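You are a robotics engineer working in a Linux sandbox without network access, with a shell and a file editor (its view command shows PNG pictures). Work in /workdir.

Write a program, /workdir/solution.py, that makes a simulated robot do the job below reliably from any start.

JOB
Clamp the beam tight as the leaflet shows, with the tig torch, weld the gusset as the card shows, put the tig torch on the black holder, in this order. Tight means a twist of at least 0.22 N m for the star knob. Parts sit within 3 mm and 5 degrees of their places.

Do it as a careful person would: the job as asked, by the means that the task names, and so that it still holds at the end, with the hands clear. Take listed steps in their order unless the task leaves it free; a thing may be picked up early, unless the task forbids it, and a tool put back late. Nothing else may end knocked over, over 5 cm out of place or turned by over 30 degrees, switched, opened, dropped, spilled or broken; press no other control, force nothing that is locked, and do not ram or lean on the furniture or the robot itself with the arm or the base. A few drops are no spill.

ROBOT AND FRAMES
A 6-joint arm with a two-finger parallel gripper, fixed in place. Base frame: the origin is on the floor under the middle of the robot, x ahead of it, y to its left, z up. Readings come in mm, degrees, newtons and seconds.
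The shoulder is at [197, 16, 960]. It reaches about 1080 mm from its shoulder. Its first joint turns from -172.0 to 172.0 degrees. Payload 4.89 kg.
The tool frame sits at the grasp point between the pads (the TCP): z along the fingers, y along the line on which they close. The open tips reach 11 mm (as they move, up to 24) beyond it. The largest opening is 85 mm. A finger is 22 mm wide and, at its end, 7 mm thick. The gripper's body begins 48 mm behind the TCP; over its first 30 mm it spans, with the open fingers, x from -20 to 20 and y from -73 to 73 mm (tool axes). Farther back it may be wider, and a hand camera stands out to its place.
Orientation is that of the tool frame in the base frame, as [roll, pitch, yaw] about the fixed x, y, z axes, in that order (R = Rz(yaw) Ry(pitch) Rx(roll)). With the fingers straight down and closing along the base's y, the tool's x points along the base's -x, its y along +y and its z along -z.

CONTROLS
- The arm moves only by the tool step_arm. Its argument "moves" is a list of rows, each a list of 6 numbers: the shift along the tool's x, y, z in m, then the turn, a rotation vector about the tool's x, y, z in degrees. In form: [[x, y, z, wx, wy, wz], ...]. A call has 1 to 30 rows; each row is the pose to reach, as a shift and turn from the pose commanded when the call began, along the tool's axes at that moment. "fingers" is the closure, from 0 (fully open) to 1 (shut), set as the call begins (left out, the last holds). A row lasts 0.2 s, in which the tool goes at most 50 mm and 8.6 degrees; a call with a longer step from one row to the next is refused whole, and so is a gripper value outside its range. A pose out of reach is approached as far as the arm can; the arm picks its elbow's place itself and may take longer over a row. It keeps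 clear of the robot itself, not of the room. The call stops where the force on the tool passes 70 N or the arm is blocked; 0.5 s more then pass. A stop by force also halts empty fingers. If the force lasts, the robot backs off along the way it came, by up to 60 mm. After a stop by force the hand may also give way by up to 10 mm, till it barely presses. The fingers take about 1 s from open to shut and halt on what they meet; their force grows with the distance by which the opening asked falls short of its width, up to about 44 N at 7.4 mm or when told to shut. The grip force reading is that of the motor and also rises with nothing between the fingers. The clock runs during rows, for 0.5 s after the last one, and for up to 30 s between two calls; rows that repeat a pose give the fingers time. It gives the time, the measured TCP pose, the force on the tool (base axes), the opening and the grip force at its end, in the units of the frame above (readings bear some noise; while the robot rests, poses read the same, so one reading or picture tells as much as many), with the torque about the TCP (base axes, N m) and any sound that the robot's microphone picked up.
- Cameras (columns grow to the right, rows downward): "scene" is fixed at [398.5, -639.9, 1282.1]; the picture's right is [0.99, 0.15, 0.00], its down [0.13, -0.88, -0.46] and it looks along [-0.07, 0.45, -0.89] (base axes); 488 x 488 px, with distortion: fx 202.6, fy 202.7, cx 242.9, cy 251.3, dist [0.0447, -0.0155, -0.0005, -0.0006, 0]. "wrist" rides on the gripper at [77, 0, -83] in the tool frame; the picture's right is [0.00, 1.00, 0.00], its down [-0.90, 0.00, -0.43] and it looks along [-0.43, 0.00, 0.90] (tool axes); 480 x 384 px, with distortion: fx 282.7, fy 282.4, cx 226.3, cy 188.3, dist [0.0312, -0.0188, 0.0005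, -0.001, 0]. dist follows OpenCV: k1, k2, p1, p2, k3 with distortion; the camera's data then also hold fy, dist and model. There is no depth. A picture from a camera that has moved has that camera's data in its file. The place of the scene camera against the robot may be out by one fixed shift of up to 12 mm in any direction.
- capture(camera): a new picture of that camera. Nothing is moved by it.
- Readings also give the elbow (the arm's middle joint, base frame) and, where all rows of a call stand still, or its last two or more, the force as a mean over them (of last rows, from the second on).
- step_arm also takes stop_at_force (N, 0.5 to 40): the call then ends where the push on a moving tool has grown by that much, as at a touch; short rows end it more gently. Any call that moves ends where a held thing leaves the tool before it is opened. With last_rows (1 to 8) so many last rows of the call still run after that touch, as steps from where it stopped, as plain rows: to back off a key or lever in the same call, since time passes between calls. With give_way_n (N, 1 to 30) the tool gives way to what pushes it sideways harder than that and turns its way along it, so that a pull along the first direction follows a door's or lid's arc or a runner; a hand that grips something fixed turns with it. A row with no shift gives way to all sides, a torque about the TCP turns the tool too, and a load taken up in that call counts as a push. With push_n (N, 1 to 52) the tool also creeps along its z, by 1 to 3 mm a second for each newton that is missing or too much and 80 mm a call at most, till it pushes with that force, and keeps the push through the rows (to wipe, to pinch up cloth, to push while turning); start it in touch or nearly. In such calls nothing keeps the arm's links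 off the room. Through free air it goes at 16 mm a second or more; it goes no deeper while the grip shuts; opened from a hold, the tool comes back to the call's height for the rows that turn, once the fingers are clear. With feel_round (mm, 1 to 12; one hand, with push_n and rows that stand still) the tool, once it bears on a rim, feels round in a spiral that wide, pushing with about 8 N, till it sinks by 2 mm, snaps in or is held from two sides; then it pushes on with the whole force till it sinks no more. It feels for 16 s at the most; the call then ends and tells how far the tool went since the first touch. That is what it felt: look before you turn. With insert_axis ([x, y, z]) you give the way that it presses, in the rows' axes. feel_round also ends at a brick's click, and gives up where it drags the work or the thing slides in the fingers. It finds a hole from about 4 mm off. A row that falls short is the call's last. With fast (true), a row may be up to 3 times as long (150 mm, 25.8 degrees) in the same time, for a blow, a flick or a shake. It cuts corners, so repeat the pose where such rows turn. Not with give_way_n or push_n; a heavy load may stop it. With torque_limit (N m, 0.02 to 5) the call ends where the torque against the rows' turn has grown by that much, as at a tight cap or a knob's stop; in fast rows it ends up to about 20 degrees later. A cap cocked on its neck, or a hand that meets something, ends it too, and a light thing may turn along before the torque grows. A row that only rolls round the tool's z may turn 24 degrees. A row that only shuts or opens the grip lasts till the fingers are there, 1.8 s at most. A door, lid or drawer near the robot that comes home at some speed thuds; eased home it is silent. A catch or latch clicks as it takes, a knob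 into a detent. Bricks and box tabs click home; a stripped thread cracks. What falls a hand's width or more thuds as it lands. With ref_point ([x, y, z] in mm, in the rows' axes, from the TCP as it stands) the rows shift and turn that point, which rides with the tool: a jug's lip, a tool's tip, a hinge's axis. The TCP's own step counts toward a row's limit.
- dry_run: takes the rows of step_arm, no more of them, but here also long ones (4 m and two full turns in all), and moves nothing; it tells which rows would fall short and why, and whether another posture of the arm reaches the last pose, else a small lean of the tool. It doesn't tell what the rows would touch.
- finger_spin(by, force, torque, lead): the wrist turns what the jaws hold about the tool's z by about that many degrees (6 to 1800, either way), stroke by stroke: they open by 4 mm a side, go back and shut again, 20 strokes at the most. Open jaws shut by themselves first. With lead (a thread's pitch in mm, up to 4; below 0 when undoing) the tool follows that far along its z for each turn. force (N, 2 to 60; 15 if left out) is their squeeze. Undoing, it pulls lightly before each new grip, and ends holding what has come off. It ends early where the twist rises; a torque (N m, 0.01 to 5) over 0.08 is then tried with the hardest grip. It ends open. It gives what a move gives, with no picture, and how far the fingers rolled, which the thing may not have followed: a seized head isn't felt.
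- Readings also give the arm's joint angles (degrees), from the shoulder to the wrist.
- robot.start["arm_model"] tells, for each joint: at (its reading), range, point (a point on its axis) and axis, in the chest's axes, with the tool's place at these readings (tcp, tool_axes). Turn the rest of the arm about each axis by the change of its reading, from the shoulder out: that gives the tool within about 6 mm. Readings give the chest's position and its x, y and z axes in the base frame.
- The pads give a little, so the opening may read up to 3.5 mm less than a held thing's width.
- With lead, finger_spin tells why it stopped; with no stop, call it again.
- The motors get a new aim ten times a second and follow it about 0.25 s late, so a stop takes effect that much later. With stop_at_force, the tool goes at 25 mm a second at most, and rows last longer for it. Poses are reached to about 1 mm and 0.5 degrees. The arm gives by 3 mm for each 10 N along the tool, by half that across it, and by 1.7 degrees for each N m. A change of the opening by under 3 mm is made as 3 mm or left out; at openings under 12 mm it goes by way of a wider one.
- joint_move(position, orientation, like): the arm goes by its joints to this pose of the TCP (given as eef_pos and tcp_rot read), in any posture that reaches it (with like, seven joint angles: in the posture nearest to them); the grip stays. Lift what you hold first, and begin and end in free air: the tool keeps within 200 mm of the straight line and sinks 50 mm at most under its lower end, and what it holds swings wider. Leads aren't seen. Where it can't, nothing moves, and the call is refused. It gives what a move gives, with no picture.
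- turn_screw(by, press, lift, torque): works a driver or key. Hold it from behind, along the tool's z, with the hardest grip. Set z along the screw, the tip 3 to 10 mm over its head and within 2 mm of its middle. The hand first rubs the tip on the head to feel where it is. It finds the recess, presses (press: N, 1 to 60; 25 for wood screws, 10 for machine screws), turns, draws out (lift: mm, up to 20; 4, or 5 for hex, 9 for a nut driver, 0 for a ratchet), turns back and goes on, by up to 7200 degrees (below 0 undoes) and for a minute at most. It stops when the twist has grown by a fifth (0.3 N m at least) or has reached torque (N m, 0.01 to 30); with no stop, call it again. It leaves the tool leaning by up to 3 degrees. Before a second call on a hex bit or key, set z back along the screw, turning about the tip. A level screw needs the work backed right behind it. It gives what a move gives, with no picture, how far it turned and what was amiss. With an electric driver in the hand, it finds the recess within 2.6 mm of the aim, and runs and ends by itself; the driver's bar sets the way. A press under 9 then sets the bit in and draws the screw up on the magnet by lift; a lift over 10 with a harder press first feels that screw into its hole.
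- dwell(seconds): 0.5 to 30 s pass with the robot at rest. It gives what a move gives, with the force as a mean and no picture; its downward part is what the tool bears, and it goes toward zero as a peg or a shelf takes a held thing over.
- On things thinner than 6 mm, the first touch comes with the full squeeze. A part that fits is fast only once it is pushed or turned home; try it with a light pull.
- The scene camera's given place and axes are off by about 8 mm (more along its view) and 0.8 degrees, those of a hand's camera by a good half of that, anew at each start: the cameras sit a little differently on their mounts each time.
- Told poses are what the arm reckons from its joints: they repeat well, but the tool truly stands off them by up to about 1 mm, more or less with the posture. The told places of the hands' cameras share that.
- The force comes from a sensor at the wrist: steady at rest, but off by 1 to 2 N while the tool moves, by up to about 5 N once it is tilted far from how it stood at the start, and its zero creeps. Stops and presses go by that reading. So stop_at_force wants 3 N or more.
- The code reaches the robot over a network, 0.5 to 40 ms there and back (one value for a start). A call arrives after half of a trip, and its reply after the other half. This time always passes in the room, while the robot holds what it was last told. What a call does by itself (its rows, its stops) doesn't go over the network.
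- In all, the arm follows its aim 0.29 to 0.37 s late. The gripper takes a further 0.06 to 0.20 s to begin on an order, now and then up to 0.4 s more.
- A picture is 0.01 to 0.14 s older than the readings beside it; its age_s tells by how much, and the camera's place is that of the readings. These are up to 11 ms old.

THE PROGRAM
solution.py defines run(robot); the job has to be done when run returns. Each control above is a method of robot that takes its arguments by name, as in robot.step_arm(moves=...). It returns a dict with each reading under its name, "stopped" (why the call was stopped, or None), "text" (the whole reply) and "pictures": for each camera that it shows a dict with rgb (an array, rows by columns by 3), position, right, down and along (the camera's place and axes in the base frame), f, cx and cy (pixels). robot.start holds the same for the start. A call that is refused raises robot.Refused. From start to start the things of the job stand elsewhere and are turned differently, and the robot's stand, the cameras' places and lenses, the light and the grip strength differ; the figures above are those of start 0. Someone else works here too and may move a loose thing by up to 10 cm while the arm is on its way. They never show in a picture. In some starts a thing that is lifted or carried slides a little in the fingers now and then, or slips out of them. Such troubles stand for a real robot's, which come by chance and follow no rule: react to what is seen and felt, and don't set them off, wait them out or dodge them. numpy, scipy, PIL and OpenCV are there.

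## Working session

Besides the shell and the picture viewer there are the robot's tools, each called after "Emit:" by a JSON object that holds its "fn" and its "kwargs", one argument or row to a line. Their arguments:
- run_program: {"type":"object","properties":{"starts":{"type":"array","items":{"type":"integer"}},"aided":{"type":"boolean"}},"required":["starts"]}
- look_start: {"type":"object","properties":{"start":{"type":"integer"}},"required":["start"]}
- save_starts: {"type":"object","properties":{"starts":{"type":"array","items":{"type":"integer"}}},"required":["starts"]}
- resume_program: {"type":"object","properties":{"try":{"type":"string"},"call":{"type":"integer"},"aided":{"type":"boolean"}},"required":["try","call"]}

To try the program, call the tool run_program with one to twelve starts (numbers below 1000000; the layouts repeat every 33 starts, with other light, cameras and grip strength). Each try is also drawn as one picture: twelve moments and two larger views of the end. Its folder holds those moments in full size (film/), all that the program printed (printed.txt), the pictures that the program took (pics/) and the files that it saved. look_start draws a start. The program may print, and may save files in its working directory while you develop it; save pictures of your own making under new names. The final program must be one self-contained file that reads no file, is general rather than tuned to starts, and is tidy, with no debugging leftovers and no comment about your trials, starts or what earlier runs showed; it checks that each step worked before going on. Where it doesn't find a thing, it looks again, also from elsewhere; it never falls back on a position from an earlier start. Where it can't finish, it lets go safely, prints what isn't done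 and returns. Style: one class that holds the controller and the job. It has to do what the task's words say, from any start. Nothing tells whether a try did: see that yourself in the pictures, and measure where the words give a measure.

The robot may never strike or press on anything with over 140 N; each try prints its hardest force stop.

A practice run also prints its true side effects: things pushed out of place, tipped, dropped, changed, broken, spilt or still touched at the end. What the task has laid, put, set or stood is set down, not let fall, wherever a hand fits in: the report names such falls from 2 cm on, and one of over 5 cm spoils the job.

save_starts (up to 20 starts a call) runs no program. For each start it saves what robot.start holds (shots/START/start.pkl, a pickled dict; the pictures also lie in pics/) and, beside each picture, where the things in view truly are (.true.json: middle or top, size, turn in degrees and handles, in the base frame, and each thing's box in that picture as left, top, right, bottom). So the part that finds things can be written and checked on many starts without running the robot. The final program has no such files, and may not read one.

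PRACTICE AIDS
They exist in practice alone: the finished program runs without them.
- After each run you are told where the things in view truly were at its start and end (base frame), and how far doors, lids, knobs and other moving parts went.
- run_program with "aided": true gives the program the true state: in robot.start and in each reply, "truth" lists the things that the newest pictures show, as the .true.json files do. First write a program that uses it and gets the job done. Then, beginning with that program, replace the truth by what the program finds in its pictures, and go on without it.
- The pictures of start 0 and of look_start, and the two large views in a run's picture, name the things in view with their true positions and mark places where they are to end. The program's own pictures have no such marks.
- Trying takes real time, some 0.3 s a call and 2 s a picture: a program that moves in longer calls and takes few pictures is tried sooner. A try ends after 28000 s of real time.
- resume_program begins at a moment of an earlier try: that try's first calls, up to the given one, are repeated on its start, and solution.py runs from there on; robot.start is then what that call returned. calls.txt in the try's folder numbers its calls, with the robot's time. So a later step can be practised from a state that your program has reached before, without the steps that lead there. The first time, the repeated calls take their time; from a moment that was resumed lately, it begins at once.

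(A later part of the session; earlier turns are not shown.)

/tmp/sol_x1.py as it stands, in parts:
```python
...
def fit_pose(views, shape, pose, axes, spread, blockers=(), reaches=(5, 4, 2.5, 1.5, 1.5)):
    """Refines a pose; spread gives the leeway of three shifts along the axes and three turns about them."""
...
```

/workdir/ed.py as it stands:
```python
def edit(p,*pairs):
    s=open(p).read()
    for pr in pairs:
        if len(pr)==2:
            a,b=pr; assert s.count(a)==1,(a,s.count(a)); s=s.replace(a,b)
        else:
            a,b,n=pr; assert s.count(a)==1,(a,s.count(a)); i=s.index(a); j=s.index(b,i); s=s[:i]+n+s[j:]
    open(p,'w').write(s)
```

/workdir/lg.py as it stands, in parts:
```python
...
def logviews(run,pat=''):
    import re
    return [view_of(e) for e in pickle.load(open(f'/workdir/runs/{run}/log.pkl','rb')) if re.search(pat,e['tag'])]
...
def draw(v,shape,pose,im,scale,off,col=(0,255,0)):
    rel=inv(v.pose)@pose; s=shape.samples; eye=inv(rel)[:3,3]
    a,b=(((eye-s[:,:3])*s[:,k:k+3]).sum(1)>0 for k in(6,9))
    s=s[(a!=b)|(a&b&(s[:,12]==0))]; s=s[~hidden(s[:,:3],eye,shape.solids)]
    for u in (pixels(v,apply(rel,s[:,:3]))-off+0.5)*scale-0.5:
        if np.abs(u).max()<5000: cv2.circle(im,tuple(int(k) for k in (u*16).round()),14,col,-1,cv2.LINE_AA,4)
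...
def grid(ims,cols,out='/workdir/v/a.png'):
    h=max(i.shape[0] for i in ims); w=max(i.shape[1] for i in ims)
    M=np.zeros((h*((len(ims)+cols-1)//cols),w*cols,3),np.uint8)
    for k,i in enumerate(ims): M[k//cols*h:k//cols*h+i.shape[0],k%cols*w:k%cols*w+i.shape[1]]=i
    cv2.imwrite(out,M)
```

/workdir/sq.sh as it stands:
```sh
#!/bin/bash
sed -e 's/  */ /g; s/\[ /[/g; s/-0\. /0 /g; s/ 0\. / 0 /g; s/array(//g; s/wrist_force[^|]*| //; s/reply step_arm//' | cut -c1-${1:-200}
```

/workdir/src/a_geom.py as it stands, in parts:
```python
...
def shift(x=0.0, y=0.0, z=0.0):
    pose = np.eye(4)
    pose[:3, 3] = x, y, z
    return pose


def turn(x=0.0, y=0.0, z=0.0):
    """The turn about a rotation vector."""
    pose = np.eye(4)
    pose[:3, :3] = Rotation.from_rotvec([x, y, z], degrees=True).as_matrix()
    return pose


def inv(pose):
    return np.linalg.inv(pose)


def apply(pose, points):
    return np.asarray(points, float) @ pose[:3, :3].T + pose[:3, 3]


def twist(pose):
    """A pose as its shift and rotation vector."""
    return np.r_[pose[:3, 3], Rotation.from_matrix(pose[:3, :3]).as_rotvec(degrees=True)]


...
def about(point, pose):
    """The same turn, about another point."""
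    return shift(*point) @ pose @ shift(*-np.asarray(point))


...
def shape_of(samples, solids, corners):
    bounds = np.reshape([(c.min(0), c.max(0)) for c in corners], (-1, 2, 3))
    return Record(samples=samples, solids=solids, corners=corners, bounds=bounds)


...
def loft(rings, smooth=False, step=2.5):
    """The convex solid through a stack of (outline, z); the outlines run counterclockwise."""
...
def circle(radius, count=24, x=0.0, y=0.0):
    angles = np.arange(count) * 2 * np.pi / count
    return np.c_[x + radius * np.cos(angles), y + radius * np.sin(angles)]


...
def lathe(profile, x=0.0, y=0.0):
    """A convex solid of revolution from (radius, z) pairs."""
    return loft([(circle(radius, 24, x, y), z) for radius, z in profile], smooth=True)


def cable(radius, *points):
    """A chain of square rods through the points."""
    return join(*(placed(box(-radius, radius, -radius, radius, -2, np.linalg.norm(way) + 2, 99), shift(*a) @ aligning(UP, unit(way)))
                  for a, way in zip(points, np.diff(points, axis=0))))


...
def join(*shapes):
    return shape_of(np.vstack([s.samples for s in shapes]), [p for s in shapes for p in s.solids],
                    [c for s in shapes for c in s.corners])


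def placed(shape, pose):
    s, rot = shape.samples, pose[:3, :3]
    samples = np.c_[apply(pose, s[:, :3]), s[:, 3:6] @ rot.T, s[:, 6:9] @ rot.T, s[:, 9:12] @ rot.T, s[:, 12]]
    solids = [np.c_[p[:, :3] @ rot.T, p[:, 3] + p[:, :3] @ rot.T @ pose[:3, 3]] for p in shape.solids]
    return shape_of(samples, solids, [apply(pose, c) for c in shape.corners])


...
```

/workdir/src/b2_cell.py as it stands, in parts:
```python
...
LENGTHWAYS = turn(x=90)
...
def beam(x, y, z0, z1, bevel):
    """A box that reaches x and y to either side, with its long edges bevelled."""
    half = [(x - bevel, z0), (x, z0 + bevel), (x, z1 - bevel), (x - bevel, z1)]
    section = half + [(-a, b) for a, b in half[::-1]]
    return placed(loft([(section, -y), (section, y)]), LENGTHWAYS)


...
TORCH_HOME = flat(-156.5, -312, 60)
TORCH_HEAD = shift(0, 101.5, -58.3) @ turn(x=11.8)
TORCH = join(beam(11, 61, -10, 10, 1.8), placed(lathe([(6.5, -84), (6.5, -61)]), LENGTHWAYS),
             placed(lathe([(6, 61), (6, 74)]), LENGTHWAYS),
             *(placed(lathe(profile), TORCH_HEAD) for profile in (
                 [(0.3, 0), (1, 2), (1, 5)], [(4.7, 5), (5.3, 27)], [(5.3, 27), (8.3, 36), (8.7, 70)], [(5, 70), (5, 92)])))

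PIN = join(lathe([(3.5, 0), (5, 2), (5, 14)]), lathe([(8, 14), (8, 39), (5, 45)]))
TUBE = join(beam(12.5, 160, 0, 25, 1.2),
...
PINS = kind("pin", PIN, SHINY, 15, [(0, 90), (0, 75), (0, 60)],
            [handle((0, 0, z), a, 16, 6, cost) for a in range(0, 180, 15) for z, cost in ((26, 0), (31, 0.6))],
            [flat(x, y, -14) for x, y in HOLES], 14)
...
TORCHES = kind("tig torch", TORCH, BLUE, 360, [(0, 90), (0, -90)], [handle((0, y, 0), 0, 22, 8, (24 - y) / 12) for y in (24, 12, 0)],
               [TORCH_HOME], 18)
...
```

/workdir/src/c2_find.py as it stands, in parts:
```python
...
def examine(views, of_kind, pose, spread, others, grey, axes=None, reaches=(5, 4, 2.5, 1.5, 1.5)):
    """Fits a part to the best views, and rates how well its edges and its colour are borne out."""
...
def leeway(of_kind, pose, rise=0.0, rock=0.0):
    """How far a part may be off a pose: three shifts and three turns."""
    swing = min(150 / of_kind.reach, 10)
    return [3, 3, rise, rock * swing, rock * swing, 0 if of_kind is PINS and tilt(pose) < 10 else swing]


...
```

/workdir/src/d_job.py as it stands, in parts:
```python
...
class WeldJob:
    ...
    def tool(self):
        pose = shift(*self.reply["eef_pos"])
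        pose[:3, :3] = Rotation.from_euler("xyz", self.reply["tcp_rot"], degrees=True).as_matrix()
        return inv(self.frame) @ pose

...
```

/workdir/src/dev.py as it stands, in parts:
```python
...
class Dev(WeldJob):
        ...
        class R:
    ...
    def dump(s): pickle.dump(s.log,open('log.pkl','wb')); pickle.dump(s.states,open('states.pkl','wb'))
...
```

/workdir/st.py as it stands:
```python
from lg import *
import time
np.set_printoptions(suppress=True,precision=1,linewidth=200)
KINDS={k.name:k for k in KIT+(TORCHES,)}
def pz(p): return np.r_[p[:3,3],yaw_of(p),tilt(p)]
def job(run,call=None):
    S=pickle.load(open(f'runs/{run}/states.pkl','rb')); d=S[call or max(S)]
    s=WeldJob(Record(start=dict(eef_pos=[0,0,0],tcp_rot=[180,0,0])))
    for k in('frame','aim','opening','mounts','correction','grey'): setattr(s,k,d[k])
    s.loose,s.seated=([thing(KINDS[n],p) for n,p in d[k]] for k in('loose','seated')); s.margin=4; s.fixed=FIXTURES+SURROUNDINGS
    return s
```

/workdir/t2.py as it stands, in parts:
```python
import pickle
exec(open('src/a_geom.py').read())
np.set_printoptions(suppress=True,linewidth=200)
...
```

```bash
cd /workdir && for d in runs/01[1-9]* runs/02[0-2]*; do echo "$d calls $(wc -l < $d/calls.txt) slipped $(grep -c slipped $d/printed.txt) takes $(grep -c 'take True' $d/dev.txt 2>/dev/null) wide $(grep -c WIDE $d/dev.txt 2>/dev/null)"; done; grep -h "grasped\| held " runs/022_start31/dev.txt | ./sq.sh 150; grep -n "left the tool\|slid" runs/*/dev.txt | ./sq.sh 330 | head
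```

```text
runs/011_start5 calls 87 slipped 0 takes 0 wide 0
runs/012_start7 calls 360 slipped 0 takes 0 wide 0
runs/013_start9 calls 354 slipped 0 takes 16 wide 0
runs/014_start9 calls 369 slipped 0 takes 1 wide 0
runs/015_start9 calls 353 slipped 0 takes  wide 
runs/016_start9 calls 379 slipped 0 takes 1 wide 0
runs/017_start9 calls 380 slipped 0 takes 1 wide 0
runs/018_start9 calls 374 slipped 0 takes 1 wide 0
runs/019_start1 calls 418 slipped 0 takes 16 wide 0
runs/019_start22 calls 283 slipped 0 takes 13 wide 0
runs/019_start31 calls 436 slipped 1 takes 6 wide 1
runs/019_start4 calls 73 slipped 0 takes 0 wide 0
runs/020_start31 calls 900 slipped 0 takes  wide 
runs/021_start9 calls 1101 slipped 0 takes  wide 
runs/022_start18 calls 336 slipped 0 takes 12 wide 0
runs/022_start2 calls 425 slipped 0 takes 18 wide 0
runs/022_start22 calls 1071 slipped 0 takes 16 wide 1
runs/022_start24 calls 445 slipped 0 takes 18 wide 0
runs/022_start31 calls 1071 slipped 2 takes 18 wide 1
runs/022_start4 calls 351 slipped 0 takes 15 wide 0
[73 t=120] grasped [-0.2 -0.2 -0.3 0 0.6 0 ] sup 0.53 w 15.6 true [-0.7 0 -1.2] tilt 0/0
[77 t=130] held [0.2 0 -0.3 0.1 -0.2 0 ] sup 0.77 w 15.6 true [-0.5 -0.4 -0.5] tilt 0/0 
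[89 t=149] grasped [-0.1 0 -0.2 0.6 0.2 0 ] sup 0.63 w 16.1 true [-0.3 -0.5 -1.2] tilt 0/0
[93 t=159] held [0.6 0.1 0.3 0 -0.4 0 ] sup 0.73 w 15.6 true [-0.5 -0.7 0.9] tilt 1/0 
[105 t=178] grasped [-0.1 -0.1 -0.4 0.4 0.3 0 ] sup 0.49 w 15.6 true [0.1 0 -1.2] tilt 1/0
[106 t=178]  eef_pos: [782.0, -516.9, 815.3] | tcp_rot: [-179.7, 0.0, -127.3] | width: 0.0 | stopped in row 4: the held thing left the tool; the comma
[123 t=210] grasped [0.2 0 0 0.4 0.3 0 ] sup 0.59 w 16.1 true [0.2 -0.4 -1.2] tilt 1/0
[126 t=216] held [0.1 0 -0.1 0 0 0 ] sup 0.71 w 16.1 true [-0.9 0 -0.9] tilt 1/0 
[138 t=235] grasped [-0.1 0 -0.2 0.1 0.2 0 ] sup 0.63 w 16.1 true [-1. -0.9 -1.2] tilt 0/0
[141 t=243] held [0.4 0 -0.6 0.1 -0.2 0 ] sup 0.81 w 16.1 true [-0.6 -0.4 -1.2] tilt 1/0 
[153 t=263] grasped [0.3 0 -0.1 0 0.7 0 ] sup 0.55 w 15.6 true [-0.6 -0.6 -1.2] tilt 0/0
[156 t=269] held [0.3 -0.1 -0.6 0.1 -0.4 0 ] sup 0.76 w 15.6 true [-0.3 0.3 -0.2] tilt 0/0 
[177 t=313] grasped [-0.3 -0.2 -0.1 0 0.4 -0.1] sup 0.40 w 15.6 true [-1.3 -0.2 -0.7] tilt 90/90
[180 t=317] held [0 0 0 0. 0.3 0 ] sup 0.55 w 15.6 true [-1. 0 -0.6] tilt 90/90 
[200 t=355] grasped [0.1 -0.2 -0.2 0 -0.1 -0.1] sup 0.68 w 15.6 true [-1.2 0.2 -0.1] tilt 90/90
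[201 t=355]  eef_pos: [414.5, -400.2, 799.4] | tcp_rot: [-179.9, 30.1, 131.1] | width: 0.0 | stopped in row 4: the held thing left the tool; the comma
[218 t=391] grasped [-0.3 0.3 -0.1 -0.1 -0.2 0 ] sup 0.36 w 15.6 true [-0.8 0 2.3] tilt 90/82
[221 t=398] held [4.5 -0.3 2.5 0 -7.4 -0.1] sup 0.62 w 15.6 true [0.3 0.4 1.3] tilt 8/0 CHANGED
[238 t=427] grasped [0. -0.1 0.8 -0.1 -0.2 0 ] sup 0.74 w 24.9 true [-1.9 -0.6 -0.2] tilt 0/0
[241 t=432] held [0.8 0 0.1 0 -4. -0.6] sup 0.55 w 24.9 true [-1.4 0 1.8] tilt 0/0 
[258 t=467] grasped [0 0.1 0 0.1 0.1 -0.2] sup 0.66 w 7.9 true [0.5 0.4 -1.1] tilt 0/0
[261 t=472] held [1.1 -0.2 0.1 -0.1 -5. 0.1] sup 0.61 w 7.9 true [-0.7 0.5 0.6] tilt 0/0 CHANGED
[273 t=492] grasped [0.2 -0.2 1. -0.1 0.7 -0.2] sup 0.70 w 24.9 true [0.8 0.4 -0.2] tilt 0/0
[276 t=501] held [0.1 0 -0.2 0 0 0. ] sup 0.65 w 24.9 true [0.8 -0.1 -0.3] tilt 0/0 
[288 t=524] grasped [-1. -0.1 0.8 0.1 1.3 0 ] sup 0.64 w 24.9 true [-0.8 0 -0.2] tilt 0/0
[291 t=529] held [-0.7 -0.1 0.2 0 0.9 0 ] sup 0.79 w 24.9 true [-0.9 -0.3 -0.8] tilt 0/0 
[303 t=549] grasped [-0.2 -0.2 0.4 -0.1 0.2 -0.1] sup 0.69 w 20.0 true [0.1 -0.1 -0.7] tilt 0/0
[306 t=555] held [0.3 0.1 0 -0.1 -0.5 0.1] sup 0.52 w 20.0 true [-0.3 -0.6 -1.3] tilt 0/0 
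[318 t=573] grasped [-0.3 -0.1 0.9 0.2 0.6 0 ] sup 0.87 w 22.0 true [-0.1 -0.2 -0.6] tilt 0/0
[321 t=579] held [0.1 0 0 0 0. 0 ] sup 0.83 w 22.0 true [-0.7 -0.5 -0.3] tilt 1/0 
[338 t=611] grasped [0.2 -0.3 0.9 -0.3 -0.4 0.3] sup 0.92 w 22.0 true [0.5 -0.7 -0.4] tilt 0/0
[341 t=620] held [0.1 0 0.5 0 -0.4 0 ] sup 0.88 w 22.0 true [0.8 -0.2 -0.4] tilt 0/0 
[357 t=652] grasped [0.2 -0.2 0.6 0 0.4 0 ] sup 0.79 w 22.0 true [0.6 0.6 -0.7] tilt 0/0
[360 t=659] held [0. 0 0.2 0 -0.3 0 ] sup 0.88 w 22.0 true [-0.1 0.3 -0.8] tilt 0/0 
[372 t=677] grasped [-0.9 -0.2 0.9 -0.1 0.5 -0.1] sup 0.55 w 35.2 true [-0.2 -0.2 -1.2] tilt 0/0
[375 t=682] held [-0.6 -0.1 1.5 0 1.5 0 ] sup 0.58 w 35.2 true [-0.8 0.5 0.6] tilt 0/0 
[378 t=685]  eef_pos: [321.7, -823.0, 836.9] | tcp_rot: [179.8, 1.5, 74.3] | mean force: [1.79, 1.0, 7.82] | width: 35.2 | the tool went since the fir
[393 t=882] grasped [-0.2 -0.1 0.7 -0.2 1. -0.1] sup 0.58 w 35.2 true [-0.4 0 -1.1] tilt 0/0
[396 t=888] held [-0.8 -0.1 0.4 0 1.6 0 ] sup 0.65 w 35.2 true [-0.5 0.5 0 ] tilt 0/0 
[412 t=917] grasped [-0.6 -0.1 1.1 0.2 0.6 -0.1] sup 0.55 w 35.2 true [0.2 -0.3 -1.2] tilt 1/0
[415 t=923] held [-0.6 -0.1 0.3 0 1.6 0 ] sup 0.62 w 35.2 true [0.4 -0.1 -1. ] tilt 0/0 
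[418 t=926]  eef_pos: [469.6, -674.8, 836.5] | tcp_rot: [179.9, 0.3, 134.9] | mean force: [2.02, 2.14, 7.93] | width: 35.2 | the tool went since the f
runs/012_start7/dev.txt:87:[267 t=468]  t: 470.0 | eef_pos: [556.7, 224.7, 854.9] | tcp_rot: [179.8, -0.2, -143.3] | wrist_torque: [-0.13, 0.13, 0.02] | width: 0.0 | grip_force: 33.6 | joint angles: [10.1, 19.2, 0.0, 113.1, 132.1, 89.9, -26.6] | elbow: [196.1, 31.0, 1361.1] | joints allow a turn about the tool's z of: [200.0, -1
runs/019_start31/dev.txt:7:[74 t=130]  eef_pos: [441.2, -375.1, 815.8] | tcp_rot: [180.0, 0.1, 172.7] | width: 0.0 | stopped in row 5: the held thing left the tool; the commanded pose is now the measured one
runs/022_start31/dev.txt:25:[106 t=178]  eef_pos: [782.0, -516.9, 815.3] | tcp_rot: [-179.7, 0.0, -127.3] | width: 0.0 | stopped in row 4: the held thing left the tool; the commanded pose is now the measured one
runs/022_start31/dev.txt:74:[201 t=355]  eef_pos: [414.5, -400.2, 799.4] | tcp_rot: [-179.9, 30.1, 131.1] | width: 0.0 | stopped in row 4: the held thing left the tool; the commanded pose is now the measured one
```

```bash
cd /workdir && export OMP_NUM_THREADS=1 && cat > h5.py <<'E'
from st import *
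ims=[]
for r,pat in (('022_start31','loc tig'),('022_start2','loc tig|hover tig|grasped tig|held tig')):
    j=job(r)
    V=logviews(r,pat)[:2 if '31' in r else 5]
    for v in V[:2]+V[3:5]:
        pose=TORCH_HOME if v.hold is None else v.tool@v.hold
        f=examine([v],TORCHES,pose,leeway(TORCHES,pose,1),j.fixed,j.grey); print(v.call,v.tag,twist(inv(pose)@f.pose),round(f.support,2),round(f.colour,2),round(f.seen))
        sc=1.35
        im=(np.clip(v.image*0.8,0,1)**0.5*255).astype(np.uint8)[...,::-1].copy(); im=cv2.resize(im,None,fx=sc,fy=sc,interpolation=cv2.INTER_CUBIC)
        draw(v,TORCH,f.pose,im,sc,np.zeros(2)); ims.append(im[::-1,::-1].copy())
grid(ims,3)
E
python3 h5.py
```

```text
429 loc tig torch [-0.2 -0.1 -1.3  0.   0.   0.2] 0.52 0.92 190
431 loc tig torch [ 0.6  1.1 -0.4  0.   0.   0.4] 0.48 0.92 280
381 loc tig torch [ 0.2 -0.  -1.5  0.   0.   0. ] 0.5 0.91 218
383 loc tig torch [ 0.4  0.9 -0.6  0.   0.   0.2] 0.48 0.91 291
390 grasped tig torch [-0.  -0.1  0.   0.   0.   0.1] 0.44 0.77 147
395 held tig torch [-0.1 -0.1  0.2 -0.   0.   0.2] 0.39 0.77 151
```

View /workdir/v/a.png

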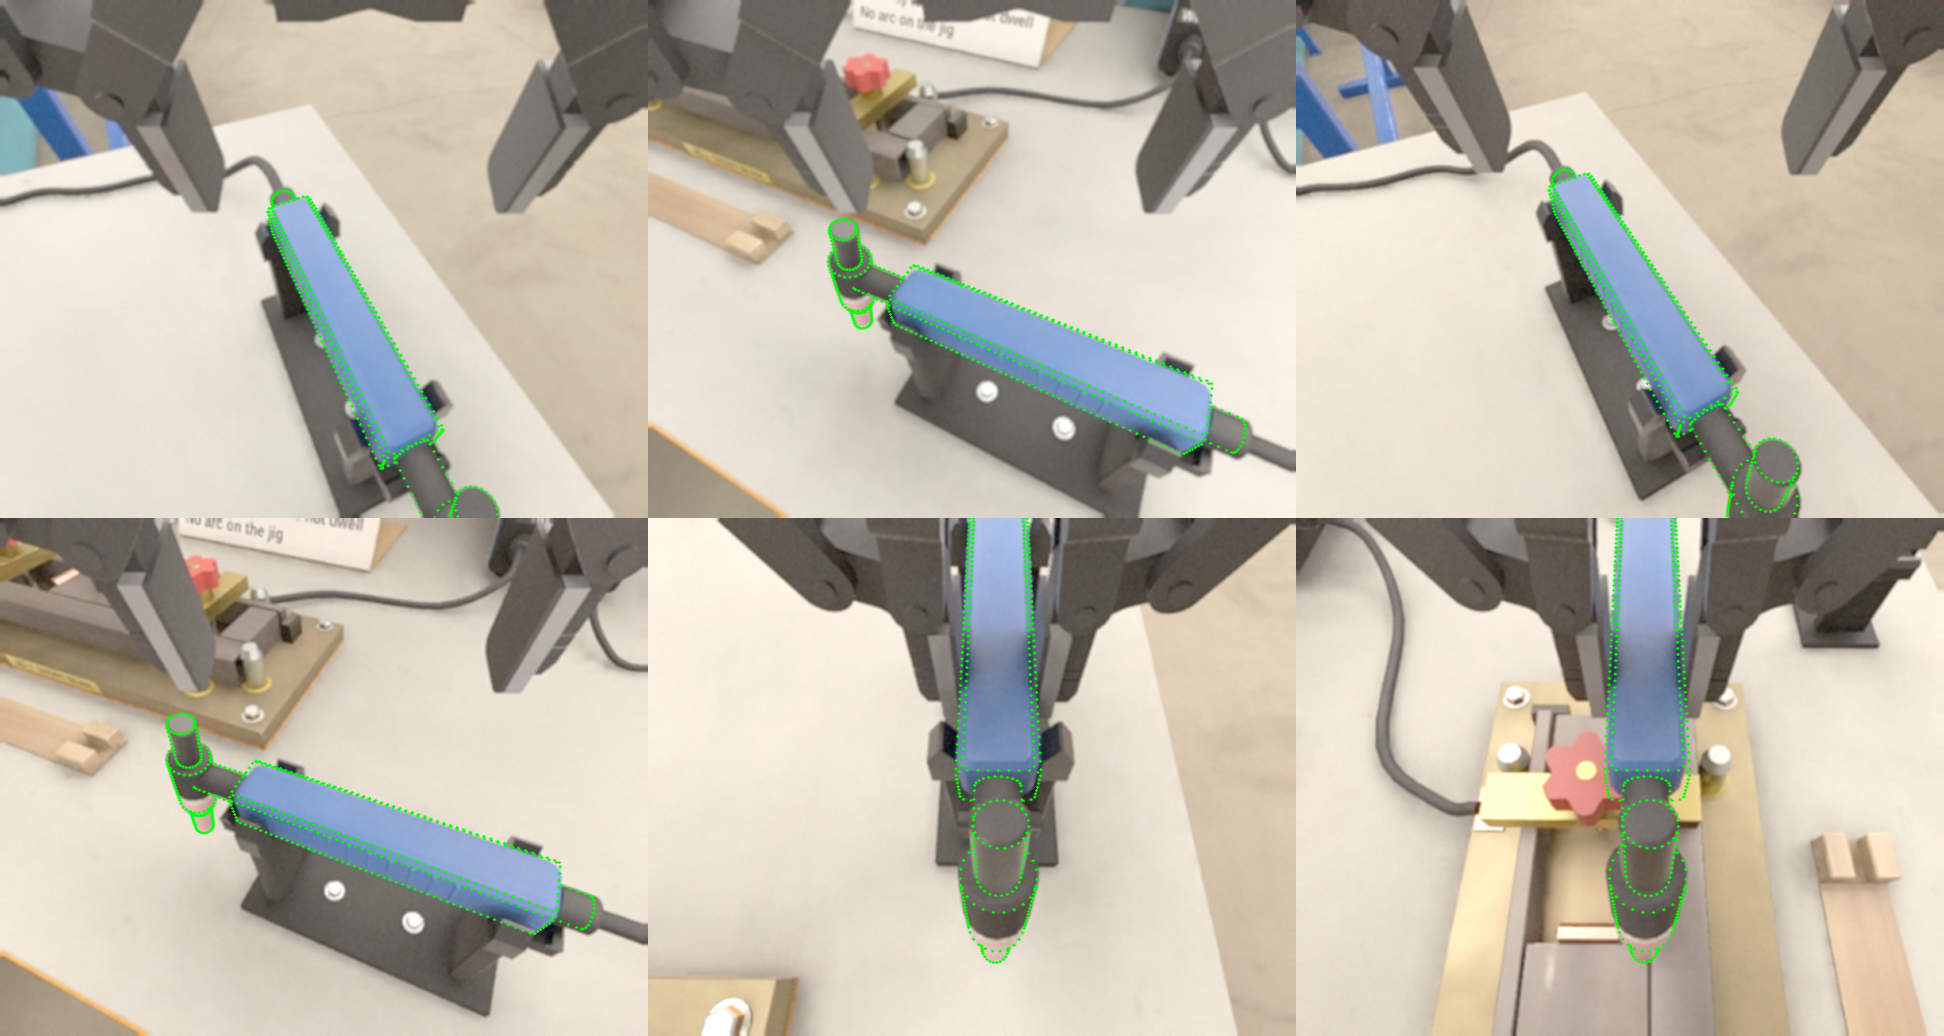

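```bash
cd /workdir && export OMP_NUM_THREADS=1 && sed -n 84,92p runs/012_start7/dev.txt | ./sq.sh 200; cat > h6.py <<'E'
from st import *
def rounded(x,y,z,r):
    arc=[(np.cos(a),np.sin(a)) for a in np.radians((0,30,60,90))]
    def section(d): return [(sx*(x-r+d*c),sz*(z-r+d*s)) for sx,sz in((1,1),(-1,1),(-1,-1),(1,-1)) for c,s in arc[::sx*sz]]
    prof=[(max(r*c,0.3),y-r+r*s) for c,s in arc]
    return placed(loft([(section(d),-h) for d,h in prof[::-1]]+[(section(d),h) for d,h in prof]),LENGTHWAYS)
def torch(x,y,z,r,sm=True):
    T=join(rounded(x,y,z,r), placed(lathe([(6.5, -84), (6.5, -61)]), LENGTHWAYS), placed(lathe([(6, 61), (6, 74)]), LENGTHWAYS),
             *(placed(lathe(profile), TORCH_HEAD) for profile in ([(0.3, 0), (1, 2), (1, 5)], [(4.7, 5), (5.3, 27)], [(5.3, 27), (8.3, 36), (8.7, 70)], [(5, 70), (5, 92)])))
    T.samples[:,12]=1; return T
sets=[]
for r in ('022_start31','022_start2','022_start24','019_start1'):
    j=job(r); V=logviews(r,'loc tig|hover tig|grasped tig'); sets.append((j,V[:2])); sets+=[(j,[v]) for v in V[2:4] if not v.tag.startswith('loc')]
if __name__=='__main__':
  for name,T in [('old',TORCH)]+[(a,torch(*a)) for a in ((11,61,10,3),(11,61,10,4),(11,61,10,5),(11,61,10,6),(11,60,10,4),(11,62,10,4),(11,61,9,4),(11,61,9.5,4),(11,61,10.5,4),(10.5,61,10,4),(11.5,61,10,4))]:
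    TORCHES.shape=T; F=[examine(V,TORCHES,TORCH_HOME,leeway(TORCHES,TORCH_HOME,1),j.fixed,j.grey) for j,V in sets]
    print(name,np.round([100*f.support for f in F]).astype(int),round(np.mean([f.support for f in F]),3),np.mean([twist(inv(TORCH_HOME)@f.pose)[:3] for f in F],0))
E
python3 h6.py
```

```text
[259 t=454] ===== gusset [8.5 0 21. ] from [-59.89 445.87 -18.11 0 0. 39.04] cost 0.07 open 34 28 plan s 0.4
[262 t=460] refit [0.38 0.08 0.21 0 0. 0.08] 0.77
[266 t=468] gripped True 20.0 41.7 [0.7, -0.3, 0.6] err [-1.32 -0.05 1.01 0 -0.1 0.38]
[267 t=468]  t: 470.0 | eef_pos: [556.7, 224.7, 854.9] | tcp_rot: [179.8, -0.2, -143.3] | wrist_torque: [-0.13, 0.13, 0.02] | width: 0.0 | grip_force: 33.6 | joint angles: [10.1, 19.2, 0.0, 113.1, 132
[268 t=470] in hand [2.31 2.12 0.05 2. 1.12 -0.48] 0.15 79 w 0.0 F [0.8, 0.7, 0.1] [-0.13, 0.13, 0.02]
[269 t=475] settle [-0.09 -0.06 0.2 ] 0 [-0.09 -0.06 0.2 ]
[270 t=478] down [-0.04 0.09 -2.8 -0.1 -0.1 0.11] F [0.4, 0.8, 0.4] [-0.14, 0.05, 0.02]
[275 t=482] truth []
[275 t=482] ===== strap [8.5 105. 25. ] from [50.62 -301.06 -18.11 0 0 -101.96] cost 0.08 open 36 30 plan s 0.3
old [43 47 56 42 49 56 43 46 53 44] 0.479 [0.3 0.5 0.1]
(11, 61, 10, 3) [59 57 64 51 63 65 52 61 65 52] 0.59 [0.3 0.3 0.5]
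(11, 61, 10, 4) [61 57 67 52 61 69 55 64 68 55] 0.608 [0.2 0.5 0.9]
(11, 61, 10, 5) [52 49 67 48 50 70 54 54 69 53] 0.566 [0.2 0.5 1.5]
(11, 61, 10, 6) [48 44 67 46 47 70 52 50 69 51] 0.543 [0.2 0.4 2. ]
(11, 60, 10, 4) [56 55 66 49 57 69 54 60 67 53] 0.586 [0.2 0.5 1.1]
(11, 62, 10, 4) [60 57 63 53 62 65 56 65 65 55] 0.602 [0.2 0.4 0.7]
(11, 61, 9, 4) [54 49 67 50 52 69 55 56 67 53] 0.572 [0.3 0.5 1.5]
(11, 61, 9.5, 4) [56 52 68 51 55 69 55 59 68 54] 0.588 [0.2 0.5 1.2]
(11, 61, 10.5, 4) [62 60 66 53 63 68 56 65 67 55] 0.614 [0.2 0.5 0.6]
(10.5, 61, 10, 4) [53 49 49 40 53 52 46 54 51 46] 0.493 [0.1 0.6 1.7]
(11.5, 61, 10, 4) [52 55 53 46 55 54 47 54 52 48] 0.516 [0.2 0.4 0.2]
```

```bash
cd /workdir && export OMP_NUM_THREADS=1 && grep -h " touch " runs/0{19,22}*/dev.txt | ./sq.sh 120; python3 - <<'E'
from ed import edit
edit('src/a_geom.py',('def cable(radius, *points):','''def rounded_box(x, y, z, radius):
    """A box that reaches x, y and z to either side, with all its edges rounded."""
    arc = circle(radius, 12)[:4]
    rings = [([(i * (x - radius + size * a / radius), j * (y - radius + size * b / radius))
               for i, j in ((1, 1), (-1, 1), (-1, -1), (1, -1)) for a, b in arc[::i * j]], side * (z - radius + height))
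             for side in (-1, 1) for size, height in np.maximum(arc, (0.3, 0))[::side]]
    return loft(rings)


def outlined(shape):
    """The shape with no edges but its outline."""
    return shape_of(np.c_[shape.samples[:, :12], np.ones(len(shape.samples))], shape.solids, shape.corners)


def cable(radius, *points):'''))
edit('src/b2_cell.py',('TORCH = join(beam(11','PIN = join','''TORCH = outlined(join(
    rounded_box(11, 61, 10.5, 4), *(placed(lathe(p), LENGTHWAYS) for p in ([(6.5, -84), (6.5, -61)], [(6, 61), (6, 74)])),
    *(placed(lathe(p), TORCH_HEAD) for p in ([(0.3, 0), (1, 2), (1, 5)], [(4.7, 5), (5.3, 27)],
                                             [(5.3, 27), (8.3, 36), (8.7, 70)], [(5, 70), (5, 92)]))))

'''))
E
./mk.sh dev.py; python3 h5.py; python3 -c "
from st import *
print(len(TORCH.samples),len(TORCHES.inner),np.vstack(TORCH.corners).min(0),np.vstack(TORCH.corners).max(0),TORCHES.middle)"
```

```text
[398 t=981] touch (-43.0, 2.0, 3) 2.963693639956915 [0.02, 0.53, -0.09] [-14.4 -42.8 28. ]
[406 t=1105] touch (-43.0, 2.0, 3) -1.2796077738606897 [-1.42, 0.44, 1.99] [-14.3 -43.2 24.1]
[426 t=1129] touch (-43.0, 2.0, 3) -2.9574694845572367 [-0.47, -0.03, -0.88] [-14.1 -42.3 22.5]
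429 loc tig torch [ 0.2 -0.1  0.6  0.   0.   0.1] 0.73 0.92 140
431 loc tig torch [-0.4  0.4  0.7  0.   0.  -0.1] 0.65 0.93 210
381 loc tig torch [0.9 0.2 0.4 0.  0.  0.1] 0.69 0.91 163
383 loc tig torch [-0.7 -0.1  0.6  0.   0.  -0.1] 0.67 0.91 220
390 grasped tig torch [-0.  -0.5  1.5  0.   0.   0.1] 0.52 0.72 124
395 held tig torch [-0.1 -0.6  1.2 -0.   0.   0. ] 0.48 0.75 125
2688 330 [-11.  -74.  -58.4] [ 11.  105.1  32.8] [  0.   15.5 -12.8]
```

```bash
cd /workdir && export OMP_NUM_THREADS=1 && cat > h3.py <<'E'
from st import *
import sys,collections
P=pickle.load(open('v/pairs.pkl','rb'))[int(sys.argv[1])::2]
def see(v,k,hold,spread,grey,reaches):
    f=examine([v],k,v.tool@hold,spread,(),grey,v.tool@shift(z=12),reaches); f.hold=inv(v.tool)@f.pose; return f
SL={'none':(0,0,0),'z3':(0,3,0),'z6':(0,6,0),'p6':(0,0,6),'p-10':(0,1,-10)}
out=[]
for i,(r,grey,g,v) in enumerate(P):
    g,v=Record(**g),Record(**v); k=KINDS[g.tag[8:]]
    ref=see(g,k,g.hold,[1]*6,grey,(4,2.5,1.5))
    spread=[0.05 if k.long else 1,0.3,0.2 if k.reach>80 else 1,0.3,2,0.3]
    C=np.vstack(k.shape.corners); mv=lambda a,b:np.linalg.norm(apply(a,C)-apply(b,C),axis=1).max()
    for n,(x,z,p) in SL.items():
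        if n!='none' and k is PINS and i%2: continue
        seen=inv(shift(x,0,z)@about((0,0,12),turn(y=p)))@ref.hold
        F=[see(v,k,seen,spread,grey,(2.5,1.5,1.5))]+[see(v,k,shift(z=dz)@about((0,0,12),turn(y=a))@seen,spread,grey,(5,3,1.5,1.5)) for dz in(0,4) for a in(0,4,-4,8,-8,13,-13)]
        out.append((r,v.call,k.name,n,ref.support,mv(seen,ref.hold),[(f.support,mv(f.hold,seen),mv(f.hold,ref.hold),twist(f.hold@inv(seen))) for f in F]))
pickle.dump(out,open(f'v/sl{sys.argv[1]}.pkl','wb'))
E
time (python3 h3.py 0 & python3 h3.py 1; wait); cat > h4.py <<'E'
import pickle,numpy as np,collections
O=pickle.load(open('v/sl0.pkl','rb'))+pickle.load(open('v/sl1.pkl','rb'))
for h in (0.1,0.15):
  T=collections.defaultdict(list); print(h)
  for r,c,k,n,ref,m0,F in O:
    f=F[int(np.argmax([f[0]-h*(i>0)-0.003*abs(f[3][4])-0.005*abs(f[3][2]) for i,f in enumerate(F)]))]
    long=k in('square tube','flat bar')
    T[k,n].append(f[2] if f[0]>0.3 and f[1]>(14 if long else 2) else m0)
    if n=='none' and T[k,n][-1]>0: print(r,c,k,round(ref,2),round(F[0][0],2),round(f[0],2),f[3].round(1))
  for k in dict.fromkeys(a for a,_ in T): print(k.ljust(12),*[f'{n}: {np.median(T[k,n]):.1f}/{np.percentile(T[k,n],85):.1f}/{max(T[k,n]):.1f}'.ljust(20) for kk,n in T if kk==k])
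E
python3 h4.py
```

```text
0.1
pin          none: 0.0/0.0/0.0    z3: 2.3/3.0/3.0      z6: 1.6/2.3/6.0      p6: 0.6/2.8/4.0      p-10: 1.1/1.9/5.8   
square tube  none: 0.0/0.0/0.0    z3: 3.0/3.0/3.0      z6: 6.0/6.0/6.0      p6: 12.0/16.9/16.9   p-10: 2.3/5.2/6.7   
rib          none: 0.0/0.0/0.0    z3: 0.8/1.3/2.1      z6: 1.2/1.8/2.8      p6: 0.7/1.1/1.7      p-10: 0.8/1.2/1.5   
gusset       none: 0.0/0.0/0.0    z3: 0.2/1.5/3.0      z6: 0.6/0.8/0.9      p6: 0.2/1.2/3.5      p-10: 0.5/0.8/1.3   
flat bar     none: 0.0/0.0/0.0    z3: 3.0/3.0/3.0      z6: 6.0/6.0/6.0      p6: 13.6/16.9/17.2   p-10: 9.7/13.2/13.7 
strap        none: 0.0/0.0/0.0    z3: 0.4/0.7/2.0      z6: 0.5/1.0/3.8      p6: 0.2/0.7/3.3      p-10: 0.4/0.8/3.2   
star knob    none: 0.0/0.0/0.0    z3: 1.7/2.3/3.7      z6: 1.2/1.6/4.0      p6: 2.4/2.7/3.6      p-10: 2.5/3.5/4.8   
tig torch    none: 0.0/0.0/0.0    z3: 3.0/3.0/3.0      z6: 6.0/6.0/6.0      p6: 5.0/8.0/10.3     p-10: 2.0/5.0/7.1   
0.15
pin          none: 0.0/0.0/0.0    z3: 2.3/3.0/3.0      z6: 1.6/2.3/6.0      p6: 0.6/2.8/4.0      p-10: 1.1/2.7/6.4   
square tube  none: 0.0/0.0/0.0    z3: 3.0/3.0/3.0      z6: 6.0/6.0/6.0      p6: 16.9/16.9/16.9   p-10: 2.3/5.2/6.7   
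rib          none: 0.0/0.0/0.0    z3: 1.1/1.9/3.0      z6: 1.2/1.8/2.8      p6: 0.7/1.1/1.7      p-10: 0.8/1.2/1.5   
gusset       none: 0.0/0.0/0.0    z3: 0.6/3.0/3.0      z6: 0.6/0.8/0.9      p6: 2.0/5.3/5.4      p-10: 0.5/0.8/1.3   
flat bar     none: 0.0/0.0/0.0    z3: 3.0/3.0/3.0      z6: 6.0/6.0/6.0      p6: 16.9/17.2/17.2   p-10: 13.3/18.6/29.4
strap        none: 0.0/0.0/0.0    z3: 0.4/1.0/2.0      z6: 0.5/1.0/3.8      p6: 0.2/1.4/4.3      p-10: 0.4/0.8/3.2   
star knob    none: 0.0/0.0/0.0    z3: 1.8/2.8/3.7      z6: 1.2/1.6/4.0      p6: 2.4/2.6/2.8      p-10: 4.4/4.7/4.8   
tig torch    none: 0.0/0.0/0.0    z3: 3.0/3.0/3.0      z6: 6.0/6.0/6.0      p6: 9.0/10.4/10.4    p-10: 4.2/11.9/15.9 
real	0m27.283s
user	0m50.463s
sys	0m1.745s
```

```bash
cd /workdir && export OMP_NUM_THREADS=1 && cat > h7.py <<'E'
from st import *
P=pickle.load(open('v/pairs.pkl','rb'))
def see(v,k,hold,spread,grey,reaches):
    f=examine([v],k,v.tool@hold,spread,(),grey,v.tool@shift(z=12),reaches); f.hold=inv(v.tool)@f.pose; return f
SL={'none':(0,0,0),'x3':(3,0,0),'x-5':(-5,0,0),'z3':(0,3,0),'z6':(0,6,0),'p3':(0,0,3),'p6':(0,0,6),'p-3':(0,0,-3),'p-10':(0,1,-10)}
tip=TORCH_HEAD[:3,3]
for r,grey,g,v in P:
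    g,v=Record(**g),Record(**v); k=KINDS[g.tag[8:]]
    if k is not TORCHES: continue
    ref=see(g,k,g.hold,[1]*6,grey,(4,2.5,1.5)); print(r,v.call,round(ref.support,2))
    for sz in (0.2,1):
      o=[]
      for n,(x,z,p) in SL.items():
        spread=[1,0.3,sz,0.3,2,0.3]
        seen=inv(shift(x,0,z)@about((0,0,12),turn(y=p)))@ref.hold
        F=[see(v,k,seen,spread,grey,(2.5,1.5,1.5))]+[see(v,k,shift(z=dz)@about((0,0,12),turn(y=a))@seen,spread,grey,(5,3,1.5,1.5)) for dz in(0,4) for a in(0,4,-4,8,-8,13,-13)]
        f=F[int(np.argmax([f.support-0.1*(i>0) for i,f in enumerate(F)]))]
        e0,e=(apply(h,tip)-apply(ref.hold,tip) for h in(seen,f.hold)); o.append(f'{n} {e0[0]:.0f},{e0[2]:.0f}>{e[0]:.1f},{e[2]:.0f} ({F[0].support:.2f},{f.support:.2f})')
      print('  ',sz,' | '.join(o))
E
python3 h7.py
```

```text
022_start2 395 0.52
   0.2 none 0,0>-0.0,-1 (0.46,0.46) | x3 -3,0>-2.6,-0 (0.38,0.38) | x-5 5,0>5.0,-0 (0.31,0.31) | z3 0,-3>0.4,-3 (0.46,0.46) | z6 0,-6>0.2,-2 (0.35,0.48) | p3 -3,4>-3.5,4 (0.45,0.45) | p6 -7,8>-6.3,7 (0.38,0.38) | p-3 3,-4>1.9,-3 (0.46,0.46) | p-10 9,-15>1.0,-2 (0.33,0.49)
   1 none 0,0>0.1,-1 (0.46,0.46) | x3 -3,0>-2.5,-0 (0.38,0.38) | x-5 5,0>5.0,0 (0.31,0.31) | z3 0,-3>0.4,-3 (0.47,0.47) | z6 0,-6>0.3,-2 (0.36,0.48) | p3 -3,4>-3.3,4 (0.48,0.48) | p6 -7,8>-6.3,7 (0.40,0.40) | p-3 3,-4>1.8,-3 (0.49,0.49) | p-10 9,-15>1.1,-3 (0.32,0.50)
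022_start2 413 0.52
   0.2 none 0,0>0.1,-0 (0.49,0.49) | x3 -3,0>-2.7,0 (0.37,0.37) | x-5 5,0>-0.5,9 (0.29,0.40) | z3 0,-3>0.0,-3 (0.48,0.48) | z6 0,-6>-0.1,-6 (0.42,0.42) | p3 -3,4>-3.8,4 (0.42,0.42) | p6 -7,8>-0.0,1 (0.36,0.53) | p-3 3,-4>2.5,-3 (0.44,0.44) | p-10 9,-15>0.0,-1 (0.28,0.47)
   1 none 0,0>0.1,-0 (0.49,0.49) | x3 -3,0>-2.8,0 (0.36,0.36) | x-5 5,0>3.8,2 (0.30,0.30) | z3 0,-3>0.0,-2 (0.48,0.48) | z6 0,-6>-0.0,-5 (0.42,0.42) | p3 -3,4>-3.8,4 (0.42,0.42) | p6 -7,8>-0.0,0 (0.35,0.52) | p-3 3,-4>2.3,-4 (0.44,0.44) | p-10 9,-15>0.0,-1 (0.28,0.47)
022_start24 414 0.53
   0.2 none 0,0>-0.1,0 (0.47,0.47) | x3 -3,0>-3.9,1 (0.38,0.38) | x-5 5,0>5.0,-0 (0.30,0.30) | z3 0,-3>-0.2,-3 (0.47,0.47) | z6 0,-6>-0.4,-5 (0.45,0.45) | p3 -3,4>-3.7,4 (0.47,0.47) | p6 -7,8>-3.3,4 (0.38,0.50) | p-3 3,-4>2.0,-3 (0.43,0.43) | p-10 9,-15>-3.9,4 (0.26,0.47)
   1 none 0,0>-0.1,0 (0.48,0.48) | x3 -3,0>-3.9,1 (0.39,0.39) | x-5 5,0>5.1,-0 (0.30,0.30) | z3 0,-3>-0.2,-3 (0.47,0.47) | z6 0,-6>-0.4,-4 (0.47,0.47) | p3 -3,4>-3.9,4 (0.47,0.47) | p6 -7,8>-3.2,4 (0.39,0.50) | p-3 3,-4>2.0,-3 (0.43,0.43) | p-10 9,-15>-4.0,4 (0.26,0.48)
022_start24 433 0.53
   0.2 none 0,0>0.1,-0 (0.55,0.55) | x3 -3,0>-3.9,1 (0.37,0.37) | x-5 5,0>3.9,1 (0.34,0.34) | z3 0,-3>-0.1,-3 (0.56,0.56) | z6 0,-6>-0.3,-5 (0.51,0.51) | p3 -3,4>-3.5,4 (0.51,0.51) | p6 -7,8>-3.5,4 (0.38,0.53) | p-3 3,-4>2.3,-3 (0.47,0.47) | p-10 9,-15>0.3,-1 (0.29,0.55)
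   1 none 0,0>0.1,-0 (0.55,0.55) | x3 -3,0>-3.8,0 (0.36,0.36) | x-5 5,0>3.8,1 (0.34,0.34) | z3 0,-3>-0.1,-3 (0.56,0.56) | z6 0,-6>-0.3,-5 (0.50,0.50) | p3 -3,4>-3.7,4 (0.52,0.52) | p6 -7,8>0.3,-1 (0.44,0.54) | p-3 3,-4>2.1,-4 (0.50,0.50) | p-10 9,-15>0.1,-2 (0.29,0.55)
```

```bash
cd /workdir && export OMP_NUM_THREADS=1 && cat > h8.py <<'E'
from st import *
import sys
P=pickle.load(open('v/pairs.pkl','rb'))[int(sys.argv[1])::2]
def see(v,shape,hold,spread,reaches):
    f=fit_pose([v],shape,v.tool@hold,v.tool@shift(z=12),spread,(),reaches); f.hold=inv(v.tool)@f.pose; return f
SL={'none':(0,0,0),'x3':(3,0,0),'z3':(0,3,0),'z6':(0,6,0),'p3':(0,0,3),'p6':(0,0,6),'p-10':(0,1,-10)}
out=[]
for i,(r,grey,g,v) in enumerate(P):
    g,v=Record(**g),Record(**v); k=KINDS[g.tag[8:]]
    ref=see(g,k.shape,g.hold,[1]*6,(4,2.5,1.5))
    S=k.shape.samples; cross=shape_of(S[np.abs(S[:,3:6]@ref.hold[1,:3])>0.45],k.shape.solids,k.shape.corners)
    spread=[0.05 if k.long else 1,0.1,0.2 if k.long else 1,0,2,0]
    ref=see(g,cross,ref.hold,spread,(2.5,1.5,1.5))
    key=np.array([TORCH_HEAD[:3,3]]) if k is TORCHES else np.array([(0,-160,0),(0,160,0)]) if k.long else np.zeros((1,3))
    ax=[0,1,2] if k.long else [0] if k is TORCHES else None
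    def err(h):
        d=apply(h,key)-apply(ref.hold,key)
        return np.abs(d[:,ax]).max() if ax else np.linalg.norm((d@v.tool[:3,:3].T)[:,:2])
    C=np.vstack(k.shape.corners); mv=lambda a,b:np.linalg.norm(apply(a,C)-apply(b,C),axis=1).max()
    for n,(x,z,p) in SL.items():
        if n!='none' and k is PINS and i%2: continue
        seen=inv(shift(x,0,z)@about((0,0,12),turn(y=p)))@ref.hold
        F=[see(v,cross,seen,spread,(2.5,1.5,1.5))]+[see(v,cross,shift(dx,0,dz)@about((0,0,12),turn(y=a))@seen,spread,(5,3,1.5,1.5)) for dx,dz in((0,0),(0,4),(3,0),(-3,0)) for a in(0,4,-4,8,-8,13,-13)]
        out.append((r,v.call,k.name,n,(ref.support,ref.seen),err(seen),[(f.support*(f.seen>0.6*ref.seen),mv(f.hold,seen),err(f.hold),twist(shift(z=-12)@f.hold@inv(seen)@shift(z=12))) for f in F]))
pickle.dump(out,open(f'v/sl{sys.argv[1]}.pkl','wb'))
E
time (python3 h8.py 0 & python3 h8.py 1; wait); cat > h4.py <<'E'
import pickle,numpy as np,collections
O=pickle.load(open('v/sl0.pkl','rb'))+pickle.load(open('v/sl1.pkl','rb'))
for h in (0.15,):
  T=collections.defaultdict(list); print(h); R=collections.defaultdict(list)
  for r,c,k,n,ref,m0,F in O:
    f=F[int(np.argmax([f[0]-h*(i>0)-0.003*abs(f[3][4])-0.005*abs(f[3][2])-0.01*abs(f[3][0]) for i,f in enumerate(F)]))]
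    long=k in('square tube','flat bar')
    ch=f[0]>0.3 and f[1]>(5 if long else 2)
    T[k,n].append((f[2] if ch else m0,m0))
    if n=='none': R[k].append((*ref,F[0][0]))
    if n=='none' and ch: print(r,c,k,np.round(ref,2),round(F[0][0],2),round(f[0],2),f[3].round(1),round(f[2],1))
  for k in dict.fromkeys(a for a,_ in T): print(k[:8].ljust(8),np.median(R[k],0).round(2),*[f'{n}({np.median(A[:,1]):.0f}): {np.median(A[:,0]):.1f}/{max(A[:,0]):.1f}'.ljust(17) for kk,n in T if kk==k for A in [np.array(T[k,n])]])
E
python3 h4.py
```

```text
0.15
022_start24 300 rib [ 0.6  23.99] 0.59 0.84 [-2.7  0.   0.7 -0.   4.4 -0. ] 0.9
022_start31 221 pin [ 0.36 24.75] 0.41 0.64 [  3.9  -0.    0.3  -0.  -10.3  -0. ] 3.4
pin      [ 0.65 26.34  0.76] none(0): 0.0/3.4  x3(3): 0.6/4.5    z3(0): 0.6/2.4    z6(0): 0.7/4.7    p3(2): 1.7/1.8    p6(3): 0.5/3.5    p-10(5): 0.4/6.3 
square t [0. 0. 0.] none(0): 0.0/0.0  x3(3): 3.0/3.0    z3(3): 3.0/3.0    z6(6): 6.0/6.0    p3(8): 8.4/8.4    p6(17): 16.8/16.8 p-10(29): 29.0/29.1
rib      [ 0.8  24.    0.76] none(0): 0.0/0.9  x3(3): 0.6/3.7    z3(0): 0.9/2.9    z6(0): 1.4/5.7    p3(1): 1.2/1.3    p6(2): 0.7/1.7    p-10(4): 0.5/2.3 
gusset   [ 0.73 66.09  0.62] none(0): 0.0/0.0  x3(3): 0.1/0.5    z3(0): 0.2/0.7    z6(0): 0.1/0.4    p3(1): 1.1/1.2    p6(2): 1.7/2.3    p-10(4): 0.2/3.5 
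flat bar [0. 0. 0.] none(0): 0.0/0.0  x3(3): 3.0/3.0    z3(3): 3.0/3.0    z6(6): 6.0/6.0    p3(8): 8.4/8.4    p6(17): 16.8/16.9 p-10(29): 29.0/29.0
strap    [ 0.87 35.86  0.92] none(0): 0.0/0.0  x3(3): 0.2/0.6    z3(1): 0.3/1.3    z6(2): 0.4/0.9    p3(1): 0.1/0.9    p6(2): 0.1/0.7    p-10(3): 0.2/0.7 
star kno [ 0.6  63.86  0.62] none(0): 0.0/0.0  x3(3): 0.8/2.8    z3(0): 0.4/3.2    z6(0): 0.9/2.0    p3(1): 1.2/1.3    p6(2): 2.4/2.6    p-10(4): 3.8/3.9 
tig torc [ 0.48 44.31  0.42] none(0): 0.0/0.0  x3(3): 1.6/3.0    z3(0): 0.0/0.0    z6(0): 0.0/0.0    p3(3): 3.3/3.3    p6(7): 5.1/7.6    p-10(9): 0.8/9.3 
real	0m50.219s
user	1m36.297s
sys	0m2.044s
```

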